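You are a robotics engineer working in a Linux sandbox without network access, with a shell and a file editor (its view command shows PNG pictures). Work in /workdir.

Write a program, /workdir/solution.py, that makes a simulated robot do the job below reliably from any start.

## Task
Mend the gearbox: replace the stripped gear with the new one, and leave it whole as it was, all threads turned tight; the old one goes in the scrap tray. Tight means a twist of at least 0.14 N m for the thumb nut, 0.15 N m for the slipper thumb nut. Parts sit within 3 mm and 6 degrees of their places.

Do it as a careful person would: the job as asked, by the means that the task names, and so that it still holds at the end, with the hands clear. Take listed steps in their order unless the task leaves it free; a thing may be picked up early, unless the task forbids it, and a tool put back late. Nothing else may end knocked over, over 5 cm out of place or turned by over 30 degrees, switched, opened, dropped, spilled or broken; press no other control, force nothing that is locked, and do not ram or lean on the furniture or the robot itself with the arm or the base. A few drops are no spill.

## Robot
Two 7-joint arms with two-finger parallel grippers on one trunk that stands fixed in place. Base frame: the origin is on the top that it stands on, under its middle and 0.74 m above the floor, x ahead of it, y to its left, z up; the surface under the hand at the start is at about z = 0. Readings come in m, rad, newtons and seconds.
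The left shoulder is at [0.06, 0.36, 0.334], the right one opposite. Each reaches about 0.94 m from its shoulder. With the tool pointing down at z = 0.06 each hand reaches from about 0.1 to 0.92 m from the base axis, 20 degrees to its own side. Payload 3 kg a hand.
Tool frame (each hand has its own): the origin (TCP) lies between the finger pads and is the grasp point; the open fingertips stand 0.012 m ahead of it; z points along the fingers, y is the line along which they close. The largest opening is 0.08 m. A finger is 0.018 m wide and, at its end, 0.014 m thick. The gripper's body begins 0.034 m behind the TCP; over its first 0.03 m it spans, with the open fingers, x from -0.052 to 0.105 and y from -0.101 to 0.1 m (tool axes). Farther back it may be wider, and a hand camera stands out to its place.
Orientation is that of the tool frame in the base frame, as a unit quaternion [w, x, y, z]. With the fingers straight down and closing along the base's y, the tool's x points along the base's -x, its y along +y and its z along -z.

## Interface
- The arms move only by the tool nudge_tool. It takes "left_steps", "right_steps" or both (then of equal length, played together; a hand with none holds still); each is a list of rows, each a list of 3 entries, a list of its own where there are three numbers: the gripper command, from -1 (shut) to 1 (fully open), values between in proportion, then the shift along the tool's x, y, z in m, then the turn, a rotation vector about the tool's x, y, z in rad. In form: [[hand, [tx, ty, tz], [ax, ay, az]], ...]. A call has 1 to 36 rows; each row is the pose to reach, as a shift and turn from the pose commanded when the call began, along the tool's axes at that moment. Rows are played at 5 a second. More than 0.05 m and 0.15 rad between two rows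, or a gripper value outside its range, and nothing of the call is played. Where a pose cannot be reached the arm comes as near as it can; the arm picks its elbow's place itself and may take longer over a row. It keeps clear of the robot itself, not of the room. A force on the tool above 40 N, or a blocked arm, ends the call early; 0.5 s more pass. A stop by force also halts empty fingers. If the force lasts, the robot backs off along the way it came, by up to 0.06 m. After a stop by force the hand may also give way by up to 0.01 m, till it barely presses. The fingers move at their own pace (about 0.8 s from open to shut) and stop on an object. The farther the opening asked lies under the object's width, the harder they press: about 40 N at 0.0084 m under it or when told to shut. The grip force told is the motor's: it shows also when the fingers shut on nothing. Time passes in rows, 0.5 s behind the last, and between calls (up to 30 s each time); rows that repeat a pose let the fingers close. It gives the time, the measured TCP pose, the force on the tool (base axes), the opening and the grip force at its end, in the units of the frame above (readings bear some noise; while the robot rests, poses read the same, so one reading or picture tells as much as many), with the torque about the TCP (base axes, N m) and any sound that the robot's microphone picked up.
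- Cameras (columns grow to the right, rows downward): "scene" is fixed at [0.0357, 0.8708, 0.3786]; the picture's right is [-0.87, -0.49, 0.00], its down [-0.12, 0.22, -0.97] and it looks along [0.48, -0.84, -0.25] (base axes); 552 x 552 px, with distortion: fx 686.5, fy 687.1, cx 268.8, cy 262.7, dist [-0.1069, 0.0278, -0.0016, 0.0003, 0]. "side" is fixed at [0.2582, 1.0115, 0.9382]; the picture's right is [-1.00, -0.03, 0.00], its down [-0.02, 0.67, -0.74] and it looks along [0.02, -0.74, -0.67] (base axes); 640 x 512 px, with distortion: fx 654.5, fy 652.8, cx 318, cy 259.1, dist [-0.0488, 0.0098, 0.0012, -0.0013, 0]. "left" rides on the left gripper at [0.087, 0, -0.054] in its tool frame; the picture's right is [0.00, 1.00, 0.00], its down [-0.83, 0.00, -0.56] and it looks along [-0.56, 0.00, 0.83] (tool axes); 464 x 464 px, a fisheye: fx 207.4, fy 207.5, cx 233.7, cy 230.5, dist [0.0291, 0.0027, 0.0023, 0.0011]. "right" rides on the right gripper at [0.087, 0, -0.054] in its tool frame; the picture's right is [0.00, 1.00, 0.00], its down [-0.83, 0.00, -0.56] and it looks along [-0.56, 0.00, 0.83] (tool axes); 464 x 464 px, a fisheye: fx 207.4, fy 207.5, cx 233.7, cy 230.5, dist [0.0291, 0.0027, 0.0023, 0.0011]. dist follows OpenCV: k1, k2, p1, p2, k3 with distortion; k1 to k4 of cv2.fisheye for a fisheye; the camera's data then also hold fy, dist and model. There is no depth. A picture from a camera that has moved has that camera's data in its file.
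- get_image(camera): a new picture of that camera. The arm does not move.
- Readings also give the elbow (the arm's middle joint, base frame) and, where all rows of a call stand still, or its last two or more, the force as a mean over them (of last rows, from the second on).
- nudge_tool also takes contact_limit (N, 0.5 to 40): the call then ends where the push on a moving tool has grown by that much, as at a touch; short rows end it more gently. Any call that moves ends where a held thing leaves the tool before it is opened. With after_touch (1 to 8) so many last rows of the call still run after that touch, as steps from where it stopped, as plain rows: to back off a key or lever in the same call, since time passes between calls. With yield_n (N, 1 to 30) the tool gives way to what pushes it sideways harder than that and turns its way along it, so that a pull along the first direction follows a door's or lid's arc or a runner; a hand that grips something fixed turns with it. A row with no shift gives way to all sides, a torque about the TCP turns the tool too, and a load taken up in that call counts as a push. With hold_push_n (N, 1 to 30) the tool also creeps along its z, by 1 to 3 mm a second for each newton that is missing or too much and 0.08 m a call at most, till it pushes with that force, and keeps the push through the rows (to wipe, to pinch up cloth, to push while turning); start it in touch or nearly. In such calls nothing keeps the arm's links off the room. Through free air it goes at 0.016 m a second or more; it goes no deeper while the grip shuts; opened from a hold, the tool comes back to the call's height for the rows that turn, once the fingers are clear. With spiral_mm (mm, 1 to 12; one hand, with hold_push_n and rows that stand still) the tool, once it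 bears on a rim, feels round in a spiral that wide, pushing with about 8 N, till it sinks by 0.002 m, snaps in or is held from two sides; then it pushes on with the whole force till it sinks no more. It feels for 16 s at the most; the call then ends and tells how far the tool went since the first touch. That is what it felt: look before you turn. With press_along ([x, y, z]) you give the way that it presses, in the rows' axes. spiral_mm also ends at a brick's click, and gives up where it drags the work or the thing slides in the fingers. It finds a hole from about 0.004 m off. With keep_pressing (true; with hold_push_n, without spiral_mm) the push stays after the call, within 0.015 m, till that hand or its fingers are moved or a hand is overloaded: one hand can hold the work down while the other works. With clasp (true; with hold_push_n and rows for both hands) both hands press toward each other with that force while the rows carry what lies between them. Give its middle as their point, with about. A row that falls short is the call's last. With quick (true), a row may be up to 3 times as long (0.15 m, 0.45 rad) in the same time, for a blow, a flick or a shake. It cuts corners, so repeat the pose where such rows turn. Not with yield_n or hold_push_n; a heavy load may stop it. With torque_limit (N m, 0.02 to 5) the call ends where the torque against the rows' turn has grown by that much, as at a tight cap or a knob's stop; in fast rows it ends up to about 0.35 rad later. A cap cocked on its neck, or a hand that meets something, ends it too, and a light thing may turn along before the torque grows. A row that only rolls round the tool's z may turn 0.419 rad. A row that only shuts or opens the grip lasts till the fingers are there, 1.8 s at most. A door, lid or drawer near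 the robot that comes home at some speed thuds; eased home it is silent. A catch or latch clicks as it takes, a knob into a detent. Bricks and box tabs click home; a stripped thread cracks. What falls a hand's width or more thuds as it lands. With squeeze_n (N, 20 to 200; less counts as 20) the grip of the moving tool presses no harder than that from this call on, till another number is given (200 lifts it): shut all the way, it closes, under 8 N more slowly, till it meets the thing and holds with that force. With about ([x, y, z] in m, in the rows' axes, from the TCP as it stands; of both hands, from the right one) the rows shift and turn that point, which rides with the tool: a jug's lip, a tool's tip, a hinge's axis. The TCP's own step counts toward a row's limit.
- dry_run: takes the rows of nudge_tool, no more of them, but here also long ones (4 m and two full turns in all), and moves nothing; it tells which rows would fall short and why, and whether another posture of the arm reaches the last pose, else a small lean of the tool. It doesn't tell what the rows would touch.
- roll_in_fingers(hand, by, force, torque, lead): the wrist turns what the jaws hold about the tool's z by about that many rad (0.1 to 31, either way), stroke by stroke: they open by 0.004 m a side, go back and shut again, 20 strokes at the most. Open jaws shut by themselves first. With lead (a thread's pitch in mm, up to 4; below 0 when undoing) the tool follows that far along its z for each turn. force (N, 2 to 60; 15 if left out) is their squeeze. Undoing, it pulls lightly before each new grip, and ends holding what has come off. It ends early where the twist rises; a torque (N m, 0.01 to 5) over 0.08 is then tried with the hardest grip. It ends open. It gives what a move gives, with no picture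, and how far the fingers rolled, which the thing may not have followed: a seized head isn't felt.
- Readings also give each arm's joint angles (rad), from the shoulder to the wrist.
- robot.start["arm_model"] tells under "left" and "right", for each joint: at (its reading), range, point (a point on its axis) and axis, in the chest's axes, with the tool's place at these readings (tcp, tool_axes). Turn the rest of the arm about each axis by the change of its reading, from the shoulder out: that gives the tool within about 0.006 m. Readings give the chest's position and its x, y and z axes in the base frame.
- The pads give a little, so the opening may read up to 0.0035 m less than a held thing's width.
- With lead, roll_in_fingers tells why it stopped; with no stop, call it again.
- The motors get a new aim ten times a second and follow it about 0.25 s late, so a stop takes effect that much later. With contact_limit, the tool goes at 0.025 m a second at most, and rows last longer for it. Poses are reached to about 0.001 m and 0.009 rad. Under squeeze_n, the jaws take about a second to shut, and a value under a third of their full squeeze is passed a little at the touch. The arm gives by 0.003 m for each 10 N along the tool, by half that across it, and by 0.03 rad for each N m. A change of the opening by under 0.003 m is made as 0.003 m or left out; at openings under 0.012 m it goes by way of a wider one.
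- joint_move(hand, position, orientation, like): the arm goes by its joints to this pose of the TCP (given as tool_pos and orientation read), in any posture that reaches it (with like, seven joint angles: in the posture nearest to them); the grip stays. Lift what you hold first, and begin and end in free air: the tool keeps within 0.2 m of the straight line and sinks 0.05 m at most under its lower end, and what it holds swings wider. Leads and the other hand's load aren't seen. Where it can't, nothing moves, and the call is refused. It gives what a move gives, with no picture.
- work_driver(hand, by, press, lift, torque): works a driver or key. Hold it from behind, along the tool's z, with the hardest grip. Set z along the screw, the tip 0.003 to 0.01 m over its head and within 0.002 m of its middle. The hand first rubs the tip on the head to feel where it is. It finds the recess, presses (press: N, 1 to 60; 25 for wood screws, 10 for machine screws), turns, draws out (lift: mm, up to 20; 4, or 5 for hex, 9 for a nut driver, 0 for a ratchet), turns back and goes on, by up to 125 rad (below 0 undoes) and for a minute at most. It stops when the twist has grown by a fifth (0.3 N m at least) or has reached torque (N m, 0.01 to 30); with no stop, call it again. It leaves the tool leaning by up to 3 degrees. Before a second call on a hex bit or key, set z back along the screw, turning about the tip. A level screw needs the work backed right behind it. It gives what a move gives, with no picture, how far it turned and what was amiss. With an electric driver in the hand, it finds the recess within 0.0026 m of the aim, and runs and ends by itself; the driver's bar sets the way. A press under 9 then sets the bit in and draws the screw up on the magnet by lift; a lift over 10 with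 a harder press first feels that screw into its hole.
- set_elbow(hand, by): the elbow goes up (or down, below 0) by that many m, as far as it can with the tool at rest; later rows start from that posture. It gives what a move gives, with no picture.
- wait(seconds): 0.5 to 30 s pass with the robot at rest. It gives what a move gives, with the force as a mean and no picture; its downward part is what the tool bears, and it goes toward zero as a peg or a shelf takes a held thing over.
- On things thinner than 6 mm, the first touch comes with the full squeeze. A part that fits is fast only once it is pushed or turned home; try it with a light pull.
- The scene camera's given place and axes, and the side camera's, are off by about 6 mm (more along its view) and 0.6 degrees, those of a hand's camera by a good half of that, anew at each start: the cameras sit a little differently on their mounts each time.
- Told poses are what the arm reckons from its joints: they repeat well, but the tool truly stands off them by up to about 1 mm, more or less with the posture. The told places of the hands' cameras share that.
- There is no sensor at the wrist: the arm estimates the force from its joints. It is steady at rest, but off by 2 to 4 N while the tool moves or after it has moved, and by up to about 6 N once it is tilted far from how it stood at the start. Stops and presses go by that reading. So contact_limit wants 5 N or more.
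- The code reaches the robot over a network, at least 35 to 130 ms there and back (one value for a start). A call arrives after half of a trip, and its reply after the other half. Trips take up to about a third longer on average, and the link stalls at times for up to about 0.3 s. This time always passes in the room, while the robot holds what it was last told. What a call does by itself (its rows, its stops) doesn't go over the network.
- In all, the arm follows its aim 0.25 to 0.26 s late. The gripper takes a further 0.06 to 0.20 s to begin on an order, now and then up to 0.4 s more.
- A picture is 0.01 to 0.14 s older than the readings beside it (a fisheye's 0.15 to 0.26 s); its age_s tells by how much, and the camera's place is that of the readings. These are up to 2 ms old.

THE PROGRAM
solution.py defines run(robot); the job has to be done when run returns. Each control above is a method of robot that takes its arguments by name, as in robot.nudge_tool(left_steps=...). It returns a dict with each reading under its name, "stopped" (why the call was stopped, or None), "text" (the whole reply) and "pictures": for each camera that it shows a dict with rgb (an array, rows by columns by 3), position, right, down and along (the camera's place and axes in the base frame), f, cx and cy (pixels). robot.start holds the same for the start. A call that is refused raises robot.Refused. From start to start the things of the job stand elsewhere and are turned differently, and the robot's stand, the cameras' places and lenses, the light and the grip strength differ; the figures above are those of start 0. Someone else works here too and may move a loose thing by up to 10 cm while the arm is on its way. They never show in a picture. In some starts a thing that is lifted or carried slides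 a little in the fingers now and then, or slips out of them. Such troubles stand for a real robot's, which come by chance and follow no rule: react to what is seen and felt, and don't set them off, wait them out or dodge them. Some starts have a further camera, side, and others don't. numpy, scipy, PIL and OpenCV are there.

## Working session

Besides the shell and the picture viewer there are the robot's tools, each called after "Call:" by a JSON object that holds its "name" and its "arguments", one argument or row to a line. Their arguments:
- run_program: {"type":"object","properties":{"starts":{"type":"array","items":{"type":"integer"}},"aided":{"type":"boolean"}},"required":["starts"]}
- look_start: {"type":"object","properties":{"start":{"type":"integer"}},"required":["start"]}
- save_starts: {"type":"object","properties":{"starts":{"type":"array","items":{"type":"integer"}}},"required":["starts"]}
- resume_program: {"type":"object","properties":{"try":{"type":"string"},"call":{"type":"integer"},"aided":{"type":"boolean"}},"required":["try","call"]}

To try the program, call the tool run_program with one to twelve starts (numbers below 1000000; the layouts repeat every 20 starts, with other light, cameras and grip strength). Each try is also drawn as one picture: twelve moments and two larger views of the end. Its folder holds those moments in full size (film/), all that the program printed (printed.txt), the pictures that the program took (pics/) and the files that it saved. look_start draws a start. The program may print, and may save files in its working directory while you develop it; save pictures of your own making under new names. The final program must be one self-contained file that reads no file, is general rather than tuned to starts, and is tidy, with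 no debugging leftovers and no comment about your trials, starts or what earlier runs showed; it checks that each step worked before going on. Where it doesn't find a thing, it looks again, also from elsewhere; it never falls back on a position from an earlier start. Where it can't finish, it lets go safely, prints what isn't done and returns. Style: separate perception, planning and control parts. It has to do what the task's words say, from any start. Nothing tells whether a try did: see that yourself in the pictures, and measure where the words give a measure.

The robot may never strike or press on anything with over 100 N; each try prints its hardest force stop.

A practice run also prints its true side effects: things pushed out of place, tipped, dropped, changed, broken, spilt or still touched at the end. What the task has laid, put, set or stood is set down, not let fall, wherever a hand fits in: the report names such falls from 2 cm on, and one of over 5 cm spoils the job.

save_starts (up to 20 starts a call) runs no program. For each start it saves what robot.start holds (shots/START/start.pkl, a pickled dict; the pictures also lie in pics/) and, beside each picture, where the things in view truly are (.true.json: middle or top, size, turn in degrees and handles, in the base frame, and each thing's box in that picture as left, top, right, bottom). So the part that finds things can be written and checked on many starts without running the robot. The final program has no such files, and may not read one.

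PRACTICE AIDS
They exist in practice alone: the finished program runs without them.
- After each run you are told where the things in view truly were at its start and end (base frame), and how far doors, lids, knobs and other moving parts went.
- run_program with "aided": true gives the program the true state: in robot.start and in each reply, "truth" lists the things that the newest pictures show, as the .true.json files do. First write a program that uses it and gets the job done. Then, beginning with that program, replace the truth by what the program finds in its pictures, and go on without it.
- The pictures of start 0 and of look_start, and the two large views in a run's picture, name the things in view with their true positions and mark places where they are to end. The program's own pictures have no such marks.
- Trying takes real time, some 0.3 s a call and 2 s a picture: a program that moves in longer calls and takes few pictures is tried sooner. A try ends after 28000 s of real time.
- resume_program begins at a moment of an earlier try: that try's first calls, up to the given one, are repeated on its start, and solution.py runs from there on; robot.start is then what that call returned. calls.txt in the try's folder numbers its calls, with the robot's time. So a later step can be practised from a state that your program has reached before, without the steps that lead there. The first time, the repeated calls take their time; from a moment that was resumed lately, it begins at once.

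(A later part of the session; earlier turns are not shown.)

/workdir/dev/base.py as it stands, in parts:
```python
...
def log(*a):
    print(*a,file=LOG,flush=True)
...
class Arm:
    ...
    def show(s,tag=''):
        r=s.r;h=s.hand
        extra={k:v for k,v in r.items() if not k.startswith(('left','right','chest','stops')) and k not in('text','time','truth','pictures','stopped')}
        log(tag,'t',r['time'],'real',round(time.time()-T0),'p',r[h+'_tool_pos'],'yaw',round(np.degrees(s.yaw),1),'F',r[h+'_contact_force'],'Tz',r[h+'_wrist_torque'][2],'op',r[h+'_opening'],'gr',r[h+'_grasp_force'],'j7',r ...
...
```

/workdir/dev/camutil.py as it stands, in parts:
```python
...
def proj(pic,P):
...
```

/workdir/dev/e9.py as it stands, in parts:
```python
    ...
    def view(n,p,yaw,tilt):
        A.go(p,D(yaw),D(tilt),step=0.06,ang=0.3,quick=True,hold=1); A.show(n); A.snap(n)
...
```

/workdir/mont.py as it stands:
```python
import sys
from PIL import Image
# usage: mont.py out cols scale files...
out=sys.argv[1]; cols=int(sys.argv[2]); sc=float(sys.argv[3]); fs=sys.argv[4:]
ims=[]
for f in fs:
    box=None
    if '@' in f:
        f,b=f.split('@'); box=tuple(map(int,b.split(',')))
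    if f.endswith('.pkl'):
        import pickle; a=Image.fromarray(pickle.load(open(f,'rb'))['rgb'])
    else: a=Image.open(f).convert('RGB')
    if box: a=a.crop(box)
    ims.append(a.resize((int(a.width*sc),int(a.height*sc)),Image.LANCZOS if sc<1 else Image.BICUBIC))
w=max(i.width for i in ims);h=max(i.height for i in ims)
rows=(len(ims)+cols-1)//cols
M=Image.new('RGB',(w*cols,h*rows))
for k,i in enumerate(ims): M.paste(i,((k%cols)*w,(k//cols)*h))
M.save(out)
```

View /workdir/t1.png

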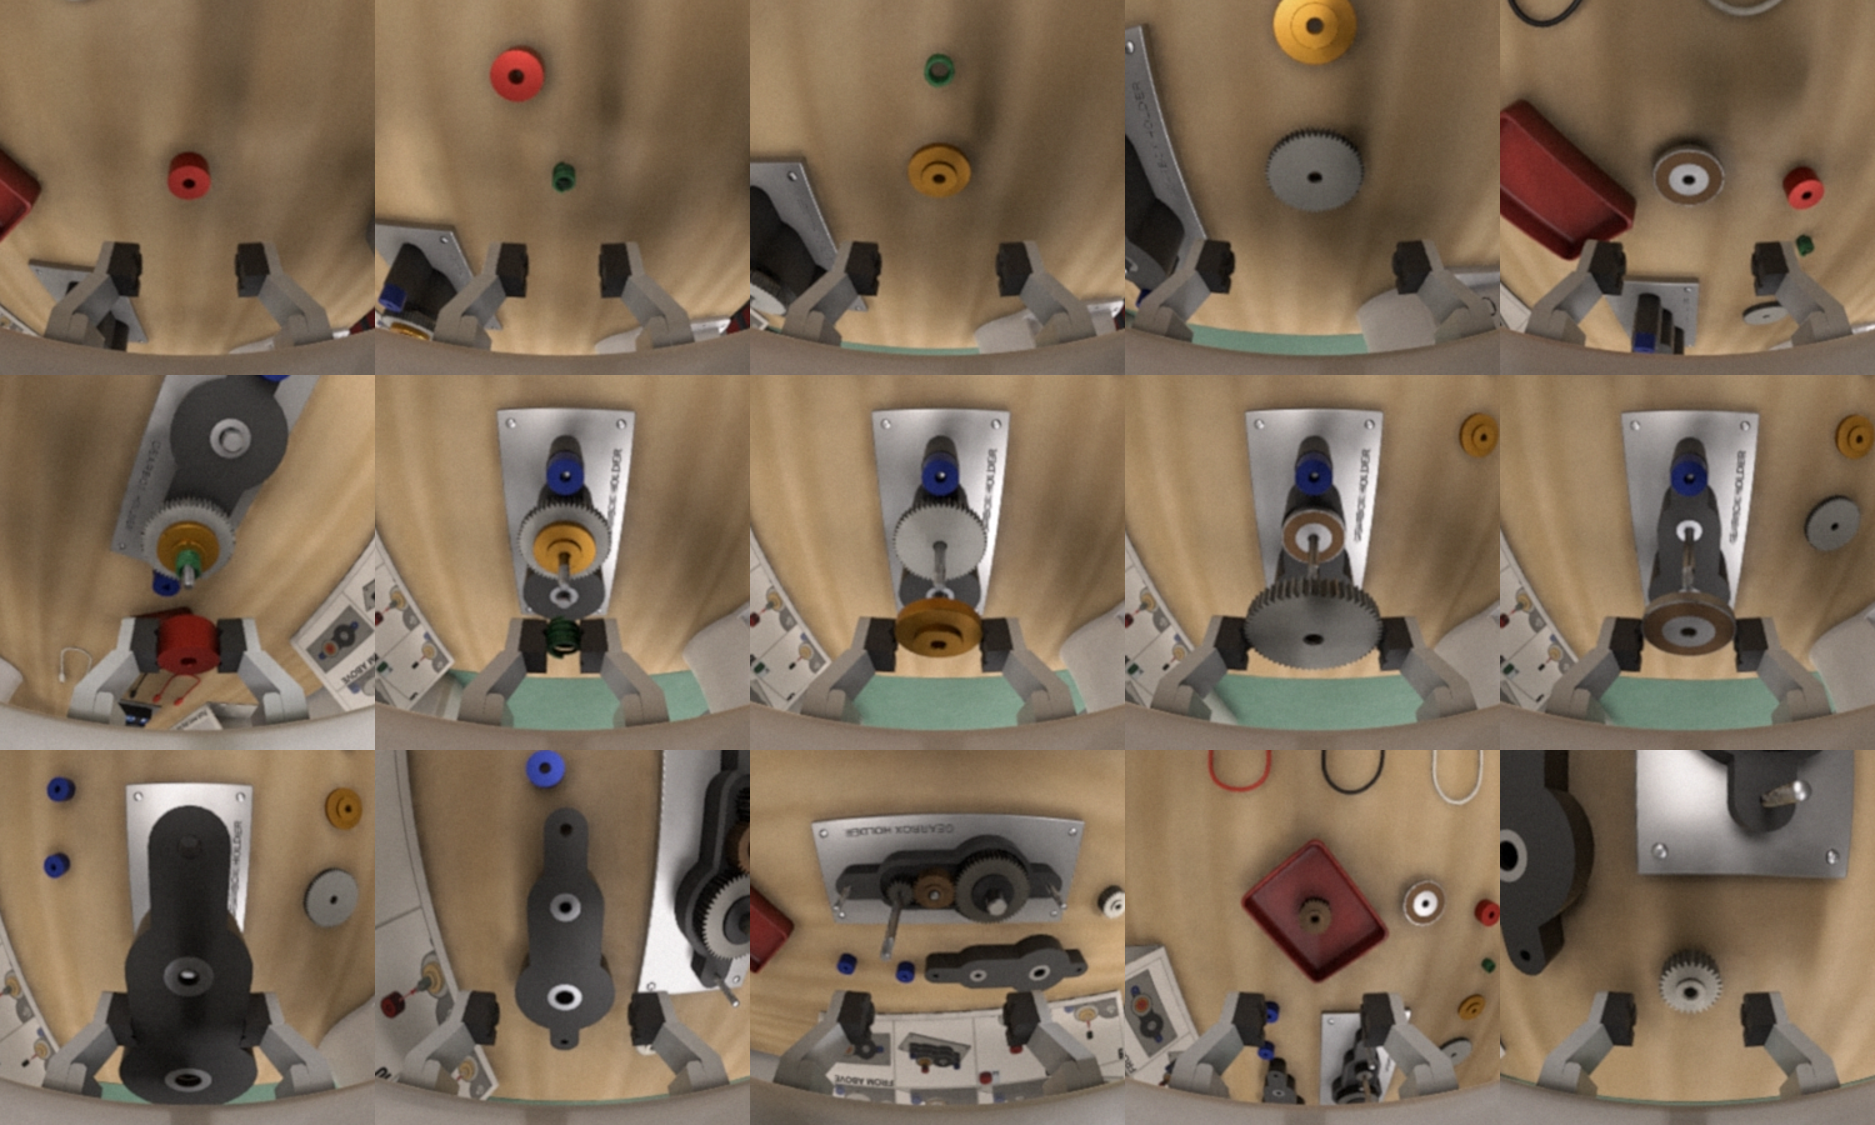

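```bash
cd /workdir; cat > dev/col1.py <<'E'
import sys,pickle,glob,json; sys.path.insert(0,'dev')
from camutil import *
def lc(rgb):
    l=np.log(rgb.astype(np.float32)+4); return np.stack([l[...,0]-l[...,1],l[...,2]-l[...,1],l[...,1]],-1)
def ring(pic,c,r,z):
    a=np.linspace(0,6.28,40); P=np.stack([c[0]+r*np.cos(a),c[1]+r*np.sin(a),z+0*a],-1); uv=proj(pic,P).round().astype(int)
    ok=(uv.min(1)>0)&(uv.max(1)<464)
    if ok.sum()<30: return None
    return lc(cv2.GaussianBlur(pic['rgb'],(0,0),0.8))[uv[ok,1],uv[ok,0]]
def table(pic):
    L=lc(cv2.GaussianBlur(pic['rgb'],(0,0),1.2))[30:300,60:400].reshape(-1,3); L=L[L[:,2]>3.5]
    L=L[(L[:,0]>0.08)&(L[:,1]<-0.12)]
    return np.median(L,0),L.std(0)
np.set_printoptions(precision=2,suppress=True)
for s in [1,3,4,5,7,8,11,12]:
    print('==',s)
    for n in ['s0','c0']:
        pic=pickle.load(open(f'runs/013_start{s}/{n}.pkl','rb')); t,sd=table(pic); T={x['name']:x for x in pic['truth']}
        out=[n,'tab',t,'body',np.median(lc(pic['rgb'])[410:440,200:260].reshape(-1,3),0)-t]
        for name,r,dz in [('new gear',.008,.006),('scrap tray',.02,-.007)] if n=='s0' else [('slipper thumb nut',.008,.007),('thumb nut',.007,.007),('slipper spur gear',.023,.004),('pressure plate',.015,.001),('gear cover',.015,.011)]:
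            if name in T:
                c=T[name]['centre']; v=ring(pic,c,r,c[2]+dz)
                if v is not None: out+=[name[-9:],np.median(v,0)-t]
        print(*out)
E
python3 dev/col1.py; python3 - <<'E'
import pickle
p=pickle.load(open('/workdir/runs/013_start1/s0.pkl','rb'))
print({k:v for k,v in p.items() if k not in('rgb','truth')})
for t in p['truth']: print(t)
E
```

```text
== 1
s0 tab [ 0.17 -0.28  5.18] body [-0.16  0.27  0.09] new gear [-0.11  0.18  0.17] crap tray [ 0.56  0.22 -0.81]
c0 tab [ 0.17 -0.29  5.09] body [-0.13  0.2   0.04] thumb nut [ 0.9   0.09 -1.22] thumb nut [ 0.94  0.11 -1.28] spur gear [-0.11  0.17 -0.3 ] ure plate [ 0.24 -0.24 -0.57] ear cover [-0.15  0.23 -1.12]
== 3
s0 tab [ 0.24 -0.36  4.81] body [-0.16  0.3   0.32] new gear [-0.13  0.22  0.13] crap tray [ 0.38  0.24 -0.46]
c0 tab [ 0.24 -0.38  4.7 ] body [-0.16  0.24  0.17] thumb nut [ 0.97  0.1  -1.23] thumb nut [ 1.    0.12 -1.3 ] spur gear [-0.14  0.24 -0.16] ure plate [ 0.26 -0.59 -0.61] ear cover [-0.15  0.24 -1.04]
== 4
s0 tab [ 0.16 -0.32  4.94] body [-0.15  0.28  0.51] new gear [-0.13  0.21  0.39] crap tray [ 0.69  0.18 -1.13]
c0 tab [ 0.17 -0.33  4.79] body [-0.15  0.24  0.39] thumb nut [ 0.93  0.07 -1.1 ] thumb nut [ 0.99  0.09 -1.2 ] spur gear [-0.15  0.23 -0.02] ure plate [ 0.23 -0.54 -0.38] ear cover [-0.15  0.23 -0.8 ]
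== 5
s0 tab [ 0.13 -0.29  4.98] body [-0.16  0.28  0.36] new gear [-0.12  0.2   0.13] crap tray [ 0.68  0.19 -1.14]
c0 tab [ 0.13 -0.3   4.82] body [-0.15  0.24  0.16] thumb nut [ 1.    0.11 -1.35] thumb nut [ 1.01  0.1  -1.39] spur gear [-0.14  0.23 -0.19] ure plate [ 0.24 -0.56 -0.53] ear cover [-0.16  0.24 -1.08]
== 7
s0 tab [ 0.23 -0.32  4.75] body [-0.16  0.29  0.35] new gear [-0.14  0.22  0.29] crap tray [ 0.5   0.24 -0.85]
c0 tab [ 0.23 -0.33  4.88] body [-0.15  0.22  0.16] thumb nut [ 1.02  0.05 -1.43] thumb nut [ 1.09 -0.08 -1.58] spur gear [-0.13  0.23 -0.27] ure plate [ 0.2  -0.6  -0.64] ear cover [-0.14  0.25 -1.07]
== 8
s0 tab [ 0.24 -0.34  4.91] body [-0.16  0.27  0.32] new gear [-0.1   0.17  0.17] crap tray [ 0.65  0.18 -1.08]
c0 tab [ 0.25 -0.36  4.8 ] body [-0.15  0.24  0.26] thumb nut [ 0.93  0.05 -1.33] thumb nut [ 1.01  0.07 -1.39] spur gear [ 0.02 -0.   -0.35] ure plate [ 0.28 -0.21 -0.7 ] ear cover [-0.13  0.22 -1.06]
== 11
s0 tab [ 0.19 -0.34  4.99] body [-0.16  0.29  0.38] new gear [-0.12  0.2   0.22] crap tray [ 0.47  0.24 -0.58]
c0 tab [ 0.2  -0.35  4.88] body [-0.16  0.23  0.2 ] thumb nut [ 0.99  0.1  -1.37] thumb nut [ 1.04  0.05 -1.45] spur gear [-0.14  0.24 -0.16] ure plate [ 0.21 -0.59 -0.56] ear cover [-0.15  0.24 -1.1 ]
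== 12
s0 tab [ 0.18 -0.31  4.88] body [-0.15  0.28  0.37] new gear [-0.11  0.2   0.17] crap tray [ 0.65  0.19 -0.96]
c0 tab [ 0.19 -0.32  4.71] body [-0.14  0.23  0.24] thumb nut [ 0.85  0.06 -1.07] thumb nut [ 1.    0.12 -1.28] spur gear [-0.14  0.23 -0.11] ure plate [ 0.21 -0.47 -0.29] ear cover [-0.15  0.23 -1.07]
{'position': array([0.3447, 0.0993, 0.4253]), 'right': array([1.e-04, 1.e+00, 3.e-04]), 'down': array([ 9.872e-01, -2.000e-04,  1.592e-01]), 'along': array([ 1.593e-01,  3.000e-04, -9.872e-01]), 'f': 207.4, 'cx': 233.7, 'cy': 230.5, 'fy': 207.5, 'dist': array([0.0291, 0.0027, 0.0023, 0.0011]), 'model': 'fisheye', 'age_s': 0.194, 'tool_pos': [0.4003, 0.0999, 0.3403], 'tool_q': [-0.216, 0.0, 0.976, 0.002], 'opening': 0.08}
{'name': 'differential gear', 'centre': [0.31, 0.294, 0.034], 'size': [0.051, 0.051, 0.044], 'yaw': -90.0, 'tilt': 0, 'foot_top_z': [0.012, 0.056]}
{'name': 'new gear', 'centre': [0.17, 0.014, 0.009], 'size': [0.027, 0.027, 0.017], 'yaw': -155.0, 'tilt': 0, 'foot_top_z': [0.0, 0.017]}
{'name': 'gear cover', 'centre': [0.31, 0.265, 0.037], 'size': [0.172, 0.066, 0.022], 'yaw': -90.0, 'tilt': 0, 'foot_top_z': [0.026, 0.048]}
{'name': 'slipper spur gear', 'centre': [0.31, 0.231, 0.062], 'size': [0.055, 0.055, 0.008], 'yaw': -90.0, 'tilt': 0, 'foot_top_z': [0.058, 0.066]}
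{'name': 'pressure plate', 'centre': [0.31, 0.231, 0.071], 'size': [0.036, 0.036, 0.01], 'yaw': -90.0, 'tilt': 0, 'foot_top_z': [0.066, 0.076]}
{'name': 'slipper spring', 'centre': [0.31, 0.231, 0.083], 'size': [0.014, 0.014, 0.014], 'yaw': -90.0, 'tilt': 0, 'foot_top_z': [0.076, 0.09]}
{'name': 'thumb nut', 'centre': [0.31, 0.34, 0.055], 'size': [0.02, 0.02, 0.014], 'yaw': -90.0, 'tilt': 0, 'foot_top_z': [0.048, 0.062]}
{'name': 'thumb nut', 'centre': [0.31, 0.19, 0.055], 'size': [0.02, 0.02, 0.014], 'yaw': -90.0, 'tilt': 0, 'foot_top_z': [0.048, 0.062]}
{'name': 'slipper thumb nut', 'centre': [0.31, 0.231, 0.097], 'size': [0.024, 0.024, 0.014], 'yaw': -90.0, 'tilt': 0, 'foot_top_z': [0.09, 0.104]}
{'name': 'scrap tray', 'top': [0.159, 0.178, 0.004], 'size': [0.094, 0.074], 'yaw': 112.0}
{'name': 'gearbox leaflet', 'centre': [0.53, 0.287, 0.133], 'size': [0.42, 0.193, 0.265], 'yaw': -86.0, 'tilt': 0, 'foot_top_z': [0.0, 0.265]}
{'name': 'red lead', 'centre': [0.425, -0.094, 0.003], 'corners': [[0.406, -0.057, 0.002], [0.403, -0.148, 0.006], [0.447, -0.148, 0.006], [0.443, -0.058, 0.002]], 'top_z': 0.006}
{'name': 'black lead', 'centre': [0.335, -0.094, 0.003], 'corners': [[0.323, -0.053, 0.002], [0.313, -0.148, 0.006], [0.357, -0.148, 0.006], [0.352, -0.053, 0.002]], 'top_z': 0.006}
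{'name': 'white lead', 'centre': [0.245, -0.094, 0.003], 'corners': [[0.233, -0.053, 0.002], [0.223, -0.148, 0.006], [0.267, -0.148, 0.006], [0.262, -0.053, 0.002]], 'top_z': 0.006}
{'name': 'scrap tray', 'centre': [0.159, 0.178, 0.011], 'size': [0.1, 0.08, 0.022], 'yaw': 112.0, 'tilt': 0, 'foot_top_z': [0.0, 0.022]}
{'name': 'red plug', 'centre': [0.403, -0.17, 0.006], 'size': [0.011, 0.011, 0.047], 'yaw': -179.0, 'tilt': 90, 'foot_top_z': [0.0, 0.011]}
```

```bash
cd /workdir; python3 mont.py t1.png 7 0.55 $(for i in $(seq 0 19); do echo shots/$i/pics/000_right.png; done); cat runs/013_start1/pics/$(ls runs/013_start1/pics | head -1); ls runs/013_start1/pics
```

```text
{"position": [0.3076, 0.4889, 0.4428], "right": [-0.0024, 1.0, -0.0032], "down": [0.827, 0.0038, 0.5623], "along": [0.5623, -0.0013, -0.827], "f": 207.4, "cx": 233.7, "cy": 230.5, "fy": 207.5, "dist": [0.0291, 0.0027, 0.0023, 0.0011], "model": "fisheye", "age_s": 0.238}000_left.json
000_left.png
000_right.json
000_right.png
000_scene.json
000_scene.png
000_side.json
000_side.png
003_right.json
003_right.png
006_right.json
006_right.png
008_right.json
008_right.png
010_right.json
010_right.png
013_right.json
013_right.png
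015_right.json
015_right.png
017_right.json
017_right.png
020_right.json
020_right.png
```

View /workdir/t1.png

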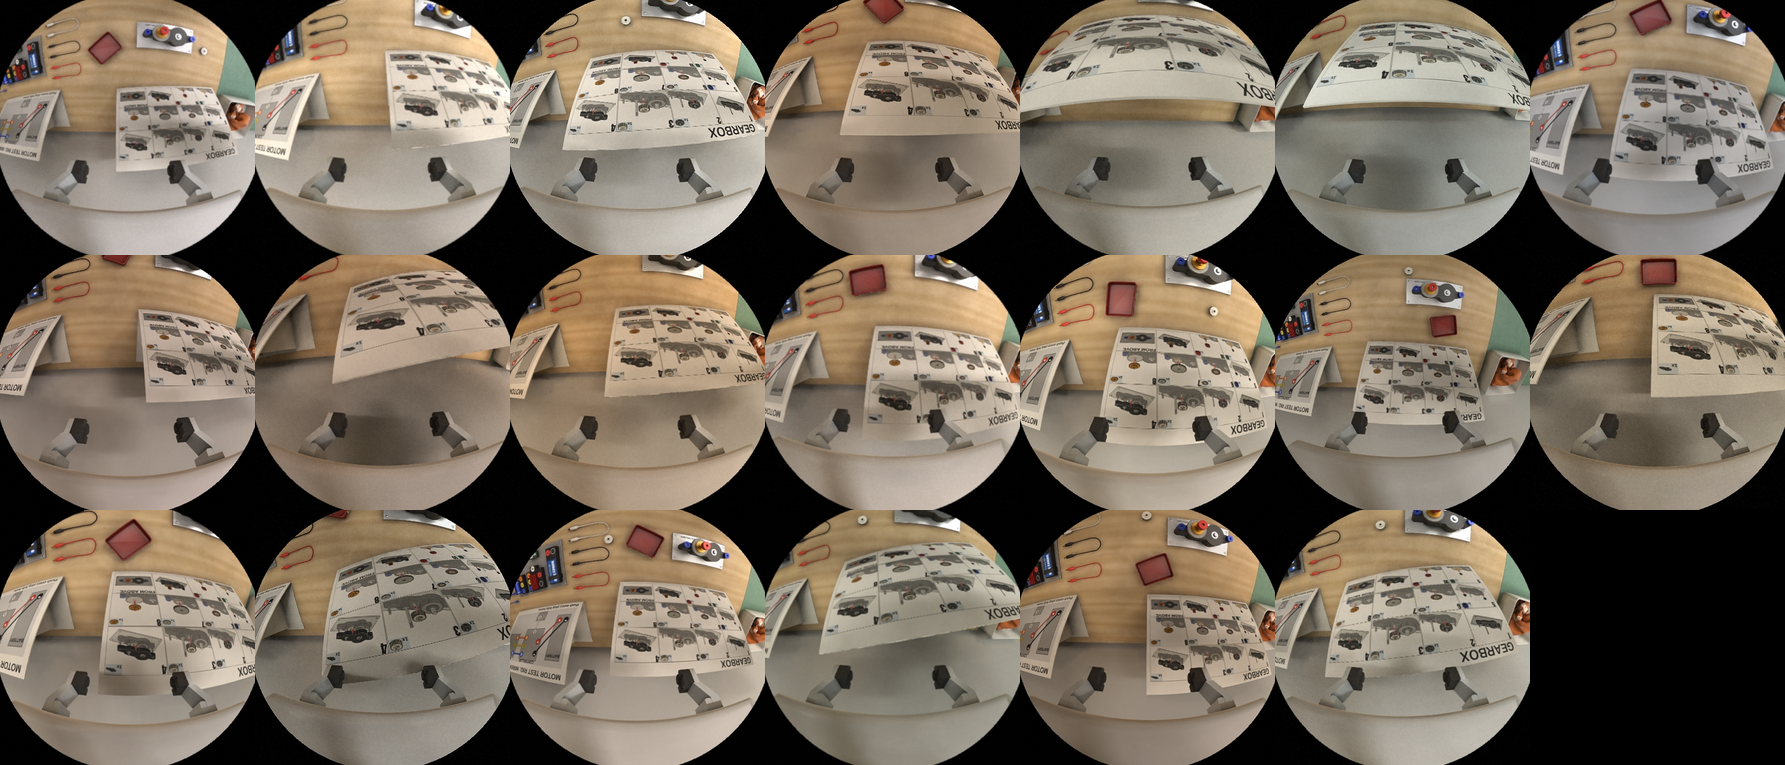

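```bash
cd /workdir; cat > dev/v1.py <<'E'
import sys; sys.path.insert(0,'dev')
from camutil import *
ims=[]
for f,name,zz in [('005_start0/pressure_grip','pressure',None),('005_start0/inner_grip','inner',None),('005_start0/spur_grip','spur',None),('009_start0/new_pre','new gear',None),('005_start0/spring_grip','spring',None),('009_start0/old_grip','stripped',None)]:
    pic=pickle.load(open(f'runs/{f}.pkl','rb')); T=[t for t in pic['truth'] if name in t['name']]
    c=np.array(T[0]['centre']) if T else np.array(pic['tool_pos'])
    uv=proj(pic,c); x,y=uv.round().astype(int)
    ims.append(cv2.resize((np.clip(pic['rgb'][y-60:y+60,x-70:x+70]*1.4,0,255)).astype(np.uint8),None,fx=4.3,fy=4.3,interpolation=cv2.INTER_CUBIC)); print(name,T[:1],pic['tool_pos'])
cv2.imwrite('t1.png',np.vstack([np.hstack(ims[:3]),np.hstack(ims[3:])])[...,::-1])
E
python3 dev/v1.py
```

```text
pressure [{'name': 'pressure plate', 'centre': [0.31, 0.131, 0.071], 'size': [0.036, 0.036, 0.01], 'yaw': -90.0, 'tilt': 0, 'foot_top_z': [0.066, 0.076]}] [0.3098, 0.1315, 0.0787]
inner [{'name': 'inner slipper plate', 'centre': [0.31, 0.131, 0.053], 'size': [0.04, 0.04, 0.01], 'yaw': -90.0, 'tilt': 0, 'foot_top_z': [0.048, 0.058]}] [0.3097, 0.1308, 0.0672]
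spur [{'name': 'slipper spur gear', 'centre': [0.31, 0.131, 0.062], 'size': [0.055, 0.055, 0.008], 'yaw': -90.0, 'tilt': 0, 'foot_top_z': [0.058, 0.066]}] [0.3099, 0.1314, 0.0713]
new gear [{'name': 'new gear', 'centre': [0.335, 0.323, 0.009], 'size': [0.027, 0.027, 0.017], 'yaw': 172.0, 'tilt': 0, 'foot_top_z': [0.0, 0.017]}] [0.3357, 0.3226, 0.0391]
spring [{'name': 'slipper spring', 'centre': [0.31, 0.131, 0.083], 'size': [0.014, 0.014, 0.014], 'yaw': -90.0, 'tilt': 0, 'foot_top_z': [0.076, 0.09]}] [0.3099, 0.1319, 0.0892]
stripped [{'name': 'stripped gear', 'centre': [0.31, 0.154, 0.031], 'size': [0.027, 0.027, 0.017], 'yaw': -90.0, 'tilt': 0, 'foot_top_z': [0.023, 0.04]}] [0.3101, 0.154, 0.0414]
```

View /workdir/t1.png

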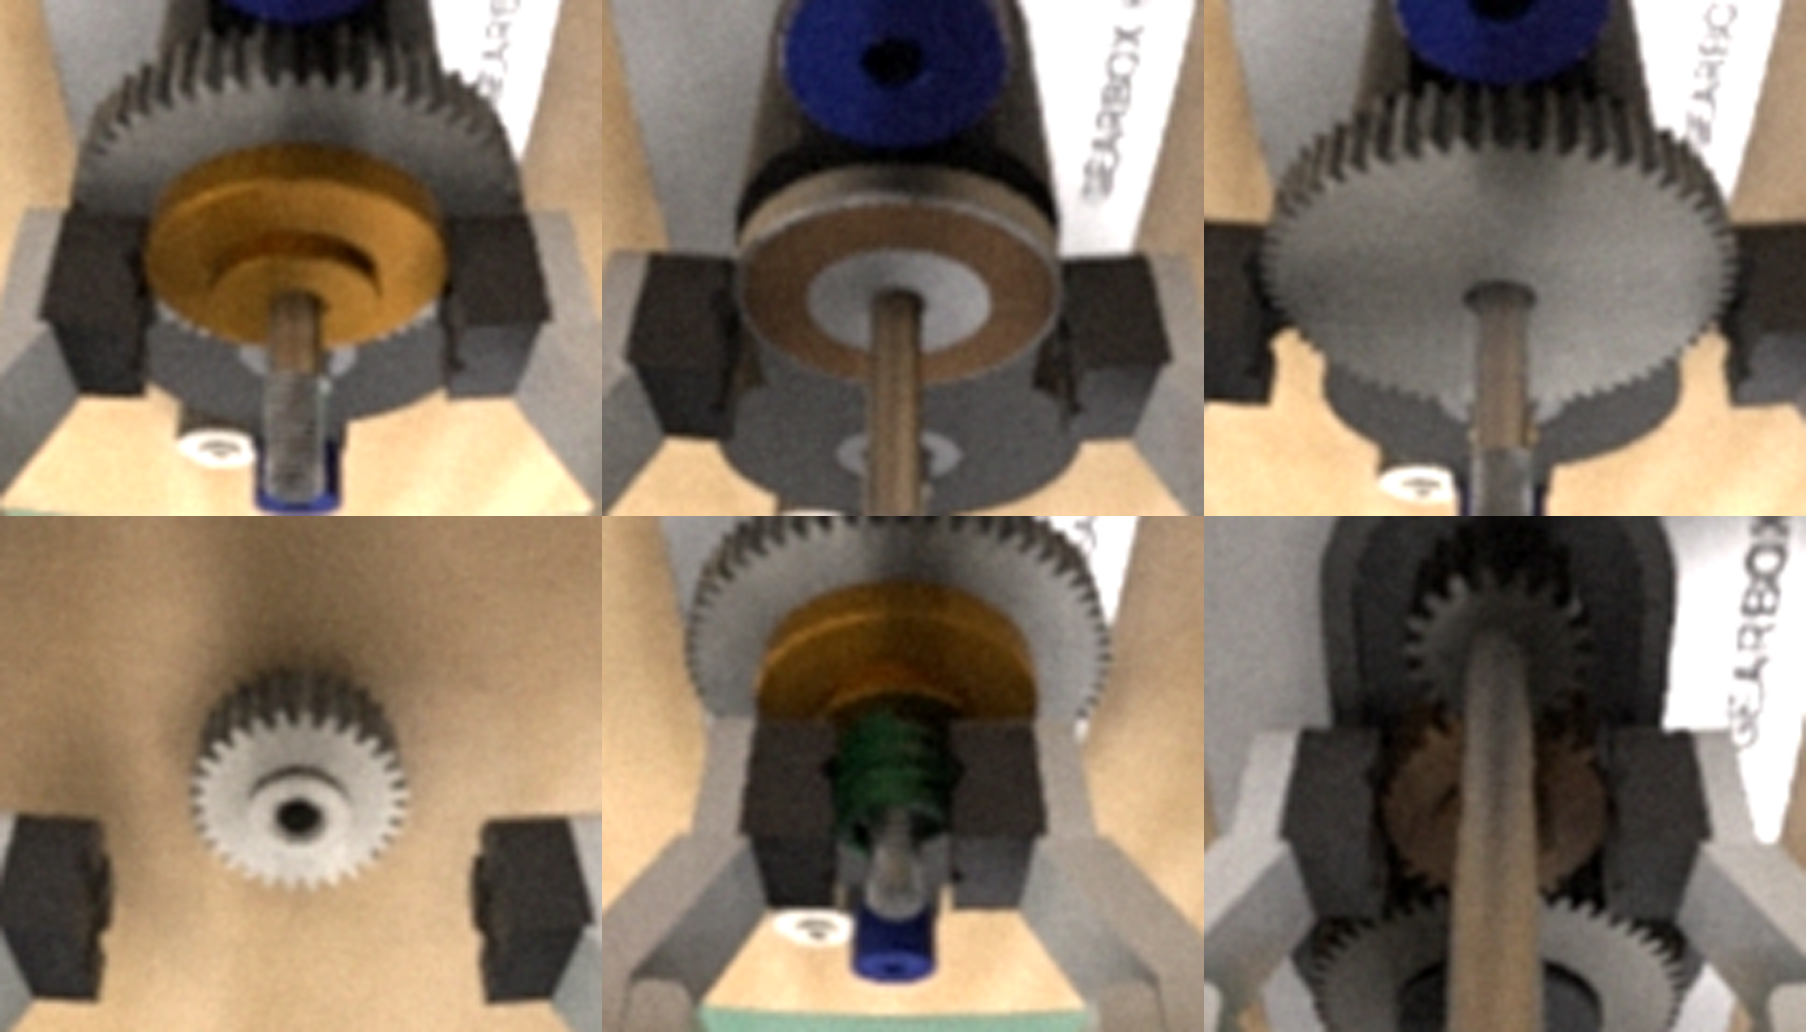

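```bash
mkdir -p /workdir/src; cd /workdir; cat > src/a_model.py <<'E'
"""Mend the gearbox: strip it down, swap the idler gear, scrap the old one and build it up again.

The right arm does the work and looks through its own hand camera; the left arm stands aside.
The file has five parts: the model of the things, perception, planning, control and the job.
Lengths are in metres and angles in radians.
"""
from dataclasses import dataclass, field

import cv2
import numpy as np
from scipy import ndimage, optimize
from scipy.spatial.transform import Rotation

TURN = 2 * np.pi
UP = np.array([0.0, 0.0, 1.0])


class Failure(Exception):
    """A step that could not be done."""


def spin(yaw):
    return Rotation.from_euler("z", yaw).as_matrix()


def wrap(angle, period=TURN):
    return (angle + period / 2) % period - period / 2


# ======================================================================================
# Model of the things
# ======================================================================================

@dataclass(frozen=True)
class Prism:
    """An upright cylinder, drawn out over a rectangle (x0, y0, x1, y1), with its paints."""
    low: float
    high: float
    radius: float
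    face: str
    wall: str = None
    core: tuple = (0.0, 0.0, 0.0, 0.0)


def disc(z, radius, paint, y=0.0):
    """A round mark on a level face."""
    return Prism(z, z, radius, paint, core=(0.0, y, 0.0, y))


def bore(height, radius):
    """A hole as it shows on the top and on the bottom."""
    return disc(height + 2e-5, radius, "hole"), disc(-2e-5, radius, "hole")


@dataclass(frozen=True)
class Kind:
    """What a thing looks like and how it is held. Its origin is the middle of its foot."""
    prisms: tuple
    width: float            # across the grip
    height: float
    grip_height: float = 0.0135     # of the TCP over the foot
    grip_y: float = 0.0
    tilt: float = 0.0       # lean of the hand that keeps its body off the slipper shaft
    play: float = 0.008     # room on each side between the thing and the open fingers
    period: float = 0.0     # least turn after which it looks the same; 0 for round things

    @property
    def reach(self):
        return max(np.hypot(max(-p.core[0], p.core[2]), max(-p.core[1], p.core[3])) + p.radius
                   for p in self.prisms)


def gear_kind(paint, wall):
    prisms = (Prism(0, 0.014, 0.0127, paint, wall), Prism(0.014, 0.017, 0.006, paint), *bore(0.017, 0.0028))
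    return Kind(prisms, 0.027, 0.017, grip_height=0.0195, tilt=np.radians(15), play=0.0065)


STUD_Y, SHAFT_Y, IDLER_Y, DIFFERENTIAL_Y = 0.075, -0.034, -0.011, 0.029
SHAFT_TOP = 0.098

SLIPPER_NUT = Kind((Prism(0, 0.014, 0.012, "red"), *bore(0.014, 0.003)), 0.024, 0.014)
THUMB_NUT = Kind((Prism(0, 0.014, 0.010, "blue"), *bore(0.014, 0.0025)), 0.020, 0.014)
SPRING = Kind((Prism(0, 0.014, 0.007, "green"), disc(0.01402, 0.004, "any"), disc(-2e-5, 0.004, "any")),
              0.014, 0.014)
PRESSURE_PLATE = Kind((Prism(0, 0.005, 0.018, "orange"), Prism(0.005, 0.010, 0.010, "orange"),
                       *bore(0.010, 0.003)), 0.036, 0.010)
SPUR_GEAR = Kind((Prism(0, 0.008, 0.0267, "grey", "shade"), *bore(0.008, 0.003)), 0.055, 0.008)
INNER_PLATE = Kind((Prism(0, 0.005, 0.008, "grey", "any"), Prism(0.005, 0.010, 0.020, "grey", "any"),
                    disc(0.01001, 0.0188, "brown"), disc(0.010015, 0.0108, "grey"), *bore(0.010, 0.003)),
                   0.040, 0.010, grip_height=0.019)
OLD_GEAR = gear_kind("brown", "brown")
NEW_GEAR = gear_kind("white", "shade")
COVER = Kind((Prism(0, 0.022, 0.011, "black", core=(0, -STUD_Y, 0, STUD_Y)),
              Prism(0, 0.022, 0.0206, "black", core=(0, SHAFT_Y, 0, DIFFERENTIAL_Y)),
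              Prism(0, 0.022, 0.033, "black", core=(0, DIFFERENTIAL_Y, 0, DIFFERENTIAL_Y)),
              disc(0.02201, 0.008, "grey", SHAFT_Y), disc(0.02202, 0.004, "any", SHAFT_Y),
              disc(0.02201, 0.011, "grey", DIFFERENTIAL_Y), disc(0.02202, 0.0065, "any", DIFFERENTIAL_Y)),
             0.0413, 0.022, grip_height=0.0195, grip_y=-0.008, tilt=np.radians(15), play=0.0075, period=TURN)
TRAY = Kind((Prism(0, 0.022, 0.006, "maroon", core=(-0.034, -0.044, 0.034, 0.044)),), 0.08, 0.022, period=np.pi)
TRAY_FLOOR = 0.004

# The holder with the housing, which is fixed to the table; its y axis runs from stud to stud.
HOLDER = (Prism(0, 0.006, 0.002, "any", core=(-0.048, -0.098, 0.048, 0.098)),
          *(Prism(0.006, 0.048, p.radius + 0.002, "any", core=p.core) for p in COVER.prisms[:3]),
          Prism(0.048, 0.066, 0.028, "any", core=(0, SHAFT_Y, 0, SHAFT_Y)),
          Prism(0.066, 0.104, 0.013, "any", core=(0, SHAFT_Y, 0, SHAFT_Y)),
          Prism(0.048, 0.062, 0.011, "any", core=(0, -STUD_Y, 0, STUD_Y)))


@dataclass
class Pose:
    position: np.ndarray
    rotation: np.ndarray = field(default_factory=lambda: np.eye(3))

    @classmethod
    def flat(cls, x, y, z=0.0, yaw=0.0):
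        return cls(np.array([x, y, z], float), spin(yaw))

    @property
    def yaw(self):
        return np.arctan2(-self.rotation[0, 1], self.rotation[1, 1])

    def at(self, x=0.0, y=0.0, z=0.0):
        return Pose(self.position + self.rotation @ [x, y, z], self.rotation)

    def local(self, points):
        return (points - self.position) @ self.rotation


E
cat > src/b_percept.py <<'E'
# ======================================================================================
# Perception
# ======================================================================================

# Paints as ranges of log(red / green), log(blue / green) and log(brightness / the table's).
PAINTS = {
    "red": ((0.62, 3.0), (-0.8, 0.25), (-1.3, 1.0)),
    "maroon": ((0.40, 1.4), (-0.4, 0.15), (-2.2, 0.3)),
    "blue": ((-0.6, 0.2), (0.35, 3.0), (-2.2, 1.0)),
    "green": ((-2.0, -0.2), (-0.9, 0.05), (-2.5, 0.0)),
    "orange": ((0.22, 0.62), (-2.5, -0.62), (-1.4, 1.0)),
    "brown": ((0.27, 0.52), (-0.55, -0.12), (-1.8, -0.1)),
    "white": ((-0.06, 0.08), (-0.15, 0.06), (-0.55, 1.0)),
    "grey": ((-0.08, 0.08), (-0.14, 0.10), (-0.9, 1.0)),
    "shade": ((-0.08, 0.18), (-0.24, 0.10), (-2.6, 0.5)),
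    "black": ((-0.10, 0.12), (-0.18, 0.12), (-3.0, -0.62)),
    "hole": ((-1.0, 1.0), (-1.0, 1.0), (-4.0, -1.15)),
}
PAINT_BLUR = np.array([0.06, 0.08, 0.3])
FINGER_ROW = 272        # the fingers and what they hold show below this row
FIELD_RADIUS = 228      # of the fisheye's picture circle


def log_colour(rgb):
    """Two chroma values and the brightness of each pixel."""
    level = np.log(rgb + 6.0)
    brightness = np.log(rgb.mean(axis=-1) + 6.0)
    return np.stack([level[..., 0] - level[..., 1], level[..., 2] - level[..., 1], brightness], axis=-1)


class Camera:
    """The hand camera: its white balance, the table's colour, and how it really sits on its mount."""

    def __init__(self, picture):
        rgb = picture["rgb"].astype(np.float32)
        body = np.median(rgb[405:440, 150:310].reshape(-1, 3), axis=0)      # the gripper is grey
        self.gain = (body.mean() / body).astype(np.float32)
        colours = log_colour(cv2.GaussianBlur(rgb, (0, 0), 1.5) * self.gain)[60:FINGER_ROW, 100:360].reshape(-1, 3)
        tinted = colours[colours[:, 0] - colours[:, 1] > 0.2]
        self.table = np.median(tinted if len(tinted) else colours, axis=0)[:2]
        self.mount = np.zeros(6)        # shift and turn, in the camera's axes


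class View:
    """One fisheye picture with its geometry and its paints."""

    def __init__(self, picture, camera):
        self.camera = camera
        self.told_position = np.array(picture["position"], float)
        self.told_axes = np.array([picture["right"], picture["down"], picture["along"]], float)
        self.focal = np.array([picture["f"], picture["fy"]])
        self.centre = np.array([picture["cx"], picture["cy"]])
        self.lens = np.array(picture["dist"], float)
        self.colour = log_colour(cv2.GaussianBlur(picture["rgb"].astype(np.float32), (0, 0), 0.8) * camera.gain)
        rows, columns = np.indices(self.colour.shape[:2])
        self.in_field = np.hypot(columns - self.centre[0], rows - self.centre[1]) < FIELD_RADIUS
        self.beyond_fingers = self.in_field & (rows < FINGER_ROW)
        tint = np.linalg.norm(self.colour[..., :2] - camera.table, axis=-1)
        wood = self.colour[..., 2][(tint < 0.1) & self.beyond_fingers]
        self.colour[..., 2] -= np.median(wood) if wood.size > 500 else np.median(self.colour[..., 2])
        self.matches = {"any": np.full(tint.shape, 0.5, np.float32)}

    @property
    def position(self):
        return self.told_position + self.camera.mount[:3] @ self.told_axes

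    @property
    def axes(self):
        return Rotation.from_rotvec(self.camera.mount[3:]).as_matrix() @ self.told_axes

    def project(self, points):
        local = (points - self.position) @ self.axes.T
        across = np.maximum(np.linalg.norm(local[..., :2], axis=-1), 1e-9)
        angle = np.minimum(np.arctan2(across, local[..., 2]), 1.6)
        return self.centre + self.focal * local[..., :2] * (self._bend(angle) / across)[..., None]

    def rays(self, pixels):
        flat = (pixels - self.centre) / self.focal
        bent = np.maximum(np.linalg.norm(flat, axis=-1), 1e-9)
        angle = bent
        for _ in range(5):
            angle = angle * bent / self._bend(angle)
        local = np.concatenate([flat * (np.sin(angle) / bent)[..., None], np.cos(angle)[..., None]], axis=-1)
        return local @ self.axes

    def _bend(self, angle):
        return angle * (1 + sum(k * angle ** (2 * i + 2) for i, k in enumerate(self.lens)))

    def match(self, paint):
        """How well each pixel shows this paint, from 0 to 1."""
        if paint not in self.matches:
            if paint == "table":
                u, v = self.camera.table
                ranges = np.array([(u - 0.045, u + 0.06), (v - 0.11, v + 0.07), (-0.9, 0.8)])
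            else:
                ranges = np.array(PAINTS[paint])
            outside = (self.colour - np.clip(self.colour, ranges[:, 0], ranges[:, 1])) / PAINT_BLUR
            self.matches[paint] = np.exp(-2 * (outside ** 2).sum(axis=-1)).astype(np.float32)
        return self.matches[paint]

    def sample(self, image, points):
        """The image's values where these points (rows by columns by 3) show."""
        pixels = self.project(points).astype(np.float32)
        return cv2.remap(image.astype(np.float32), pixels[..., 0], pixels[..., 1], cv2.INTER_LINEAR)

    def patch(self, pose, prisms, margin):
        """Rows and columns of the pixels round a thing."""
        corners = [pose.at(x, y, z).position for p in prisms for z in (p.low, p.high)
                   for x in (p.core[0] - p.radius - margin, p.core[2] + p.radius + margin)
                   for y in np.linspace(p.core[1] - p.radius - margin, p.core[3] + p.radius + margin, 4)]
        hull = cv2.convexHull(self.project(np.array(corners)).round().astype(np.int32))
        inside = cv2.fillConvexPoly(np.zeros(self.in_field.shape, np.uint8), hull, 1)
        return np.nonzero(inside.astype(bool) & self.in_field)

    def silhouette(self, pose, prisms):
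        rows, columns = self.patch(pose, prisms, 0.002)
        mask = np.zeros(self.in_field.shape, bool)
        outline = draw(prisms, pose, self.position, self.rays(np.stack([columns, rows], axis=-1)), 1e-4)[1]
        mask[rows, columns] = outline < 0.001
        return mask


def draw(prisms, pose, origins, rays, softness):
    """Cast rays at a thing. Gives each paint's share of each ray and the ray's distance to the outline."""
    origin, rays = pose.local(origins), rays @ pose.rotation
    eye = origin[..., 2].mean()
    climb = np.where(np.abs(rays[:, 2]) < 1e-6, 1e-6, rays[:, 2])
    level = np.maximum((rays[:, :2] ** 2).sum(axis=-1), 1e-12)
    shares, outline = {}, np.full(len(rays), np.inf)

    def off_core(prism, distance):
        point = origin[..., :2] + distance[:, None] * rays[:, :2]
        return point - np.clip(point, prism.core[:2], prism.core[2:])

    def paint_over(paint, gap):
        cover = np.clip(0.5 - gap / softness, 0, 1)
        for key in shares:
            shares[key] = shares[key] * (1 - cover)
        shares[paint] = shares.get(paint, 0) + cover

    for prism in sorted(prisms, key=lambda p: -abs((p.low + p.high) / 2 - eye)):
        ends = np.sort([(prism.low - origin[..., 2]) / climb, (prism.high - origin[..., 2]) / climb], axis=0)
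        ends = np.clip(ends, 0, 2)
        gap = np.linalg.norm(off_core(prism, ends[0]), axis=-1) - prism.radius
        if prism.high > prism.low:
            distance = ends[0]
            for _ in range(3):
                slope = (off_core(prism, distance) * rays[:, :2]).sum(axis=-1)
                distance = np.clip(distance - slope / level, *ends)
            wall_gap = np.linalg.norm(off_core(prism, distance), axis=-1) - prism.radius
            paint_over(prism.wall or prism.face, wall_gap)
            outline = np.minimum(outline, wall_gap)
        paint_over(prism.face, gap)
    return shares, outline


@dataclass
class Sighting:
    pose: Pose
    likeness: float     # how well the thing's own pixels show its paints
    apart: float        # how much of the rim round it shows another paint than its own
    on_table: float     # how much of that rim shows the table
    seen: float         # the share of it that is not hidden

    @property
    def score(self):
        return self.likeness * self.apart


class Fit:
    """Fits a thing's drawn outline and paints to a picture."""

    def __init__(self, view, kind, pose, hidden=None, margin=0.009):
        rows, columns = view.patch(pose, kind.prisms, margin)
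        stride = max(1, len(rows) // 3500)
        rows, columns = rows[::stride], columns[::stride]
        self.view, self.kind = view, kind
        self.pixels = np.stack([columns, rows], axis=-1)
        self.rays = view.rays(self.pixels)
        self.visible = np.ones(len(rows)) if hidden is None else 1.0 - hidden[rows, columns]
        self.softness = 2.0 * np.linalg.norm(pose.position - view.position) / view.focal[0]
        paints = {p.face for p in kind.prisms} | {p.wall for p in kind.prisms if p.wall} | {"table"}
        self.match = {paint: view.match(paint)[rows, columns] for paint in paints}
        self.own = np.max([self.match[paint] for paint in paints - {"table", "any", "hole", "shade"}], axis=0)
        self.ground = np.maximum(self.match["table"], 0.5 * (1 - self.own) + 0.2 * self.own)

    def gain(self, pose):
        """How much better the thing at this pose explains the pixels than its absence does."""
        shares = draw(self.kind.prisms, pose, self.view.position, self.rays, self.softness)[0]
        return sum((share * self.visible) @ (self.match[paint] - self.ground) for paint, share in shares.items())

    def refine(self, pose_of, steps):
        """The best pose_of(values), searched from all values zero with these first steps."""
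        simplex = np.vstack([np.zeros(len(steps)), np.eye(len(steps))])
        best = optimize.minimize(lambda x: -self.gain(pose_of(x * steps)), simplex[0], method="Nelder-Mead",
                                 options={"initial_simplex": simplex, "xatol": 0.03, "fatol": 0.5, "maxfev": 160})
        return pose_of(best.x * steps)

    def judge(self, pose):
        shares, outline = draw(self.kind.prisms, pose, self.view.position, self.rays, self.softness)
        telling = {paint: share * self.visible for paint, share in shares.items() if paint not in ("any", "shade")}
        likeness = (sum(share @ self.match[paint] for paint, share in telling.items())
                    / (sum(share.sum() for share in telling.values()) + 1e-6))
        rim = self.visible * (outline > self.softness) * (outline < self.softness + 0.004)
        rim = rim / (rim.sum() + 1e-6)
        corners = self.view.project(np.array([pose.at(y=y).position for y in (-self.kind.reach, self.kind.reach)]))
        in_field = np.linalg.norm(corners - self.view.centre, axis=-1).max() < FIELD_RADIUS
        seen = in_field * self.visible[outline < 0].sum() / max((outline < 0).sum(), 1)
        return Sighting(pose, likeness, 1 - rim @ self.own, rim @ self.match["table"], seen)


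def sight(view, kind, guess, hidden=None):
    """Look for a thing that stands on a level face within a few millimetres of the guess."""
    pose = guess
    for _ in range(2):
        fit, start = Fit(view, kind, pose, hidden), pose
        if not len(fit.pixels):
            return Sighting(guess, 0, 0, 0, 0)
        steps = np.array([0.003, 0.003, 0.05] if kind.period else [0.003, 0.003])
        pose = fit.refine(lambda x: Pose(start.position + [x[0], x[1], 0], spin(x[2:].sum()) @ start.rotation), steps)
        if np.linalg.norm(pose.position - start.position) < 0.003:
            break
    return fit.judge(pose)


E
cat > dev/t_common.py <<'E'
import sys,pickle,glob,json,time
exec(''.join(open(f).read() for f in sorted(glob.glob('/workdir/src/[a-e]_*.py'))))
np.set_printoptions(precision=4,suppress=True)
def load(f): return pickle.load(open(f if f.endswith('.pkl') else f'/workdir/runs/{f}.pkl','rb'))
PCOL={'table':(90,70,40),'red':(255,0,0),'blue':(0,0,255),'green':(0,255,0),'orange':(255,170,0),'brown':(255,0,255),'grey':(200,200,200),'black':(0,120,120),'maroon':(120,0,0)}
def classes(v):
    M=np.stack([v.match(p) for p in PCOL]); C=np.array(list(PCOL.values()))
    return (C[M.argmax(0)]*M.max(0)[...,None]).astype(np.uint8)
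def overlay(rgb,v,kind,pose,s=1):
    m=v.silhouette(pose,kind.prisms).astype(np.uint8); im=rgb.copy(); im[(cv2.dilate(m,np.ones((3,3)))-m)>0]=(0,255,255); return im
def grid(ims,cols,name='t1.png',s=1):
    ims=list(ims)+[np.zeros_like(ims[0])]*(-len(ims)%cols)
    im=np.vstack([np.hstack(ims[i:i+cols]) for i in range(0,len(ims),cols)])
    cv2.imwrite('/workdir/'+name,cv2.resize(im,None,fx=s,fy=s,interpolation=cv2.INTER_AREA if s<1 else cv2.INTER_NEAREST)[...,::-1])
E
cat > dev/t1.py <<'E'
exec(open('/workdir/dev/t_common.py').read())
cam=Camera(load('003_start0/a0')); print(cam.gain,cam.table)
ims=[]
for f in ['005_start0/spur_above','005_start0/inner_above','008_start0/cover_above','009_start0/old_above']:
    p=load(f); v=View(p,cam); ims+=[p['rgb'],classes(v)]
for s,n in [(1,'s0'),(3,'c0')]:
    cam=Camera(load(f'013_start{s}/s0')); print(cam.gain,cam.table); p=load(f'013_start{s}/{n}'); ims+=[p['rgb'],classes(View(p,cam))]
grid(ims,4)
E
python3 dev/t1.py
```

```text
[0.9725 1.0057 1.0231] [ 0.1432 -0.2413]
[0.981  1.0018 1.0179] [ 0.1525 -0.2646]
[0.9303 1.0041 1.0763] [ 0.1689 -0.3018]
```

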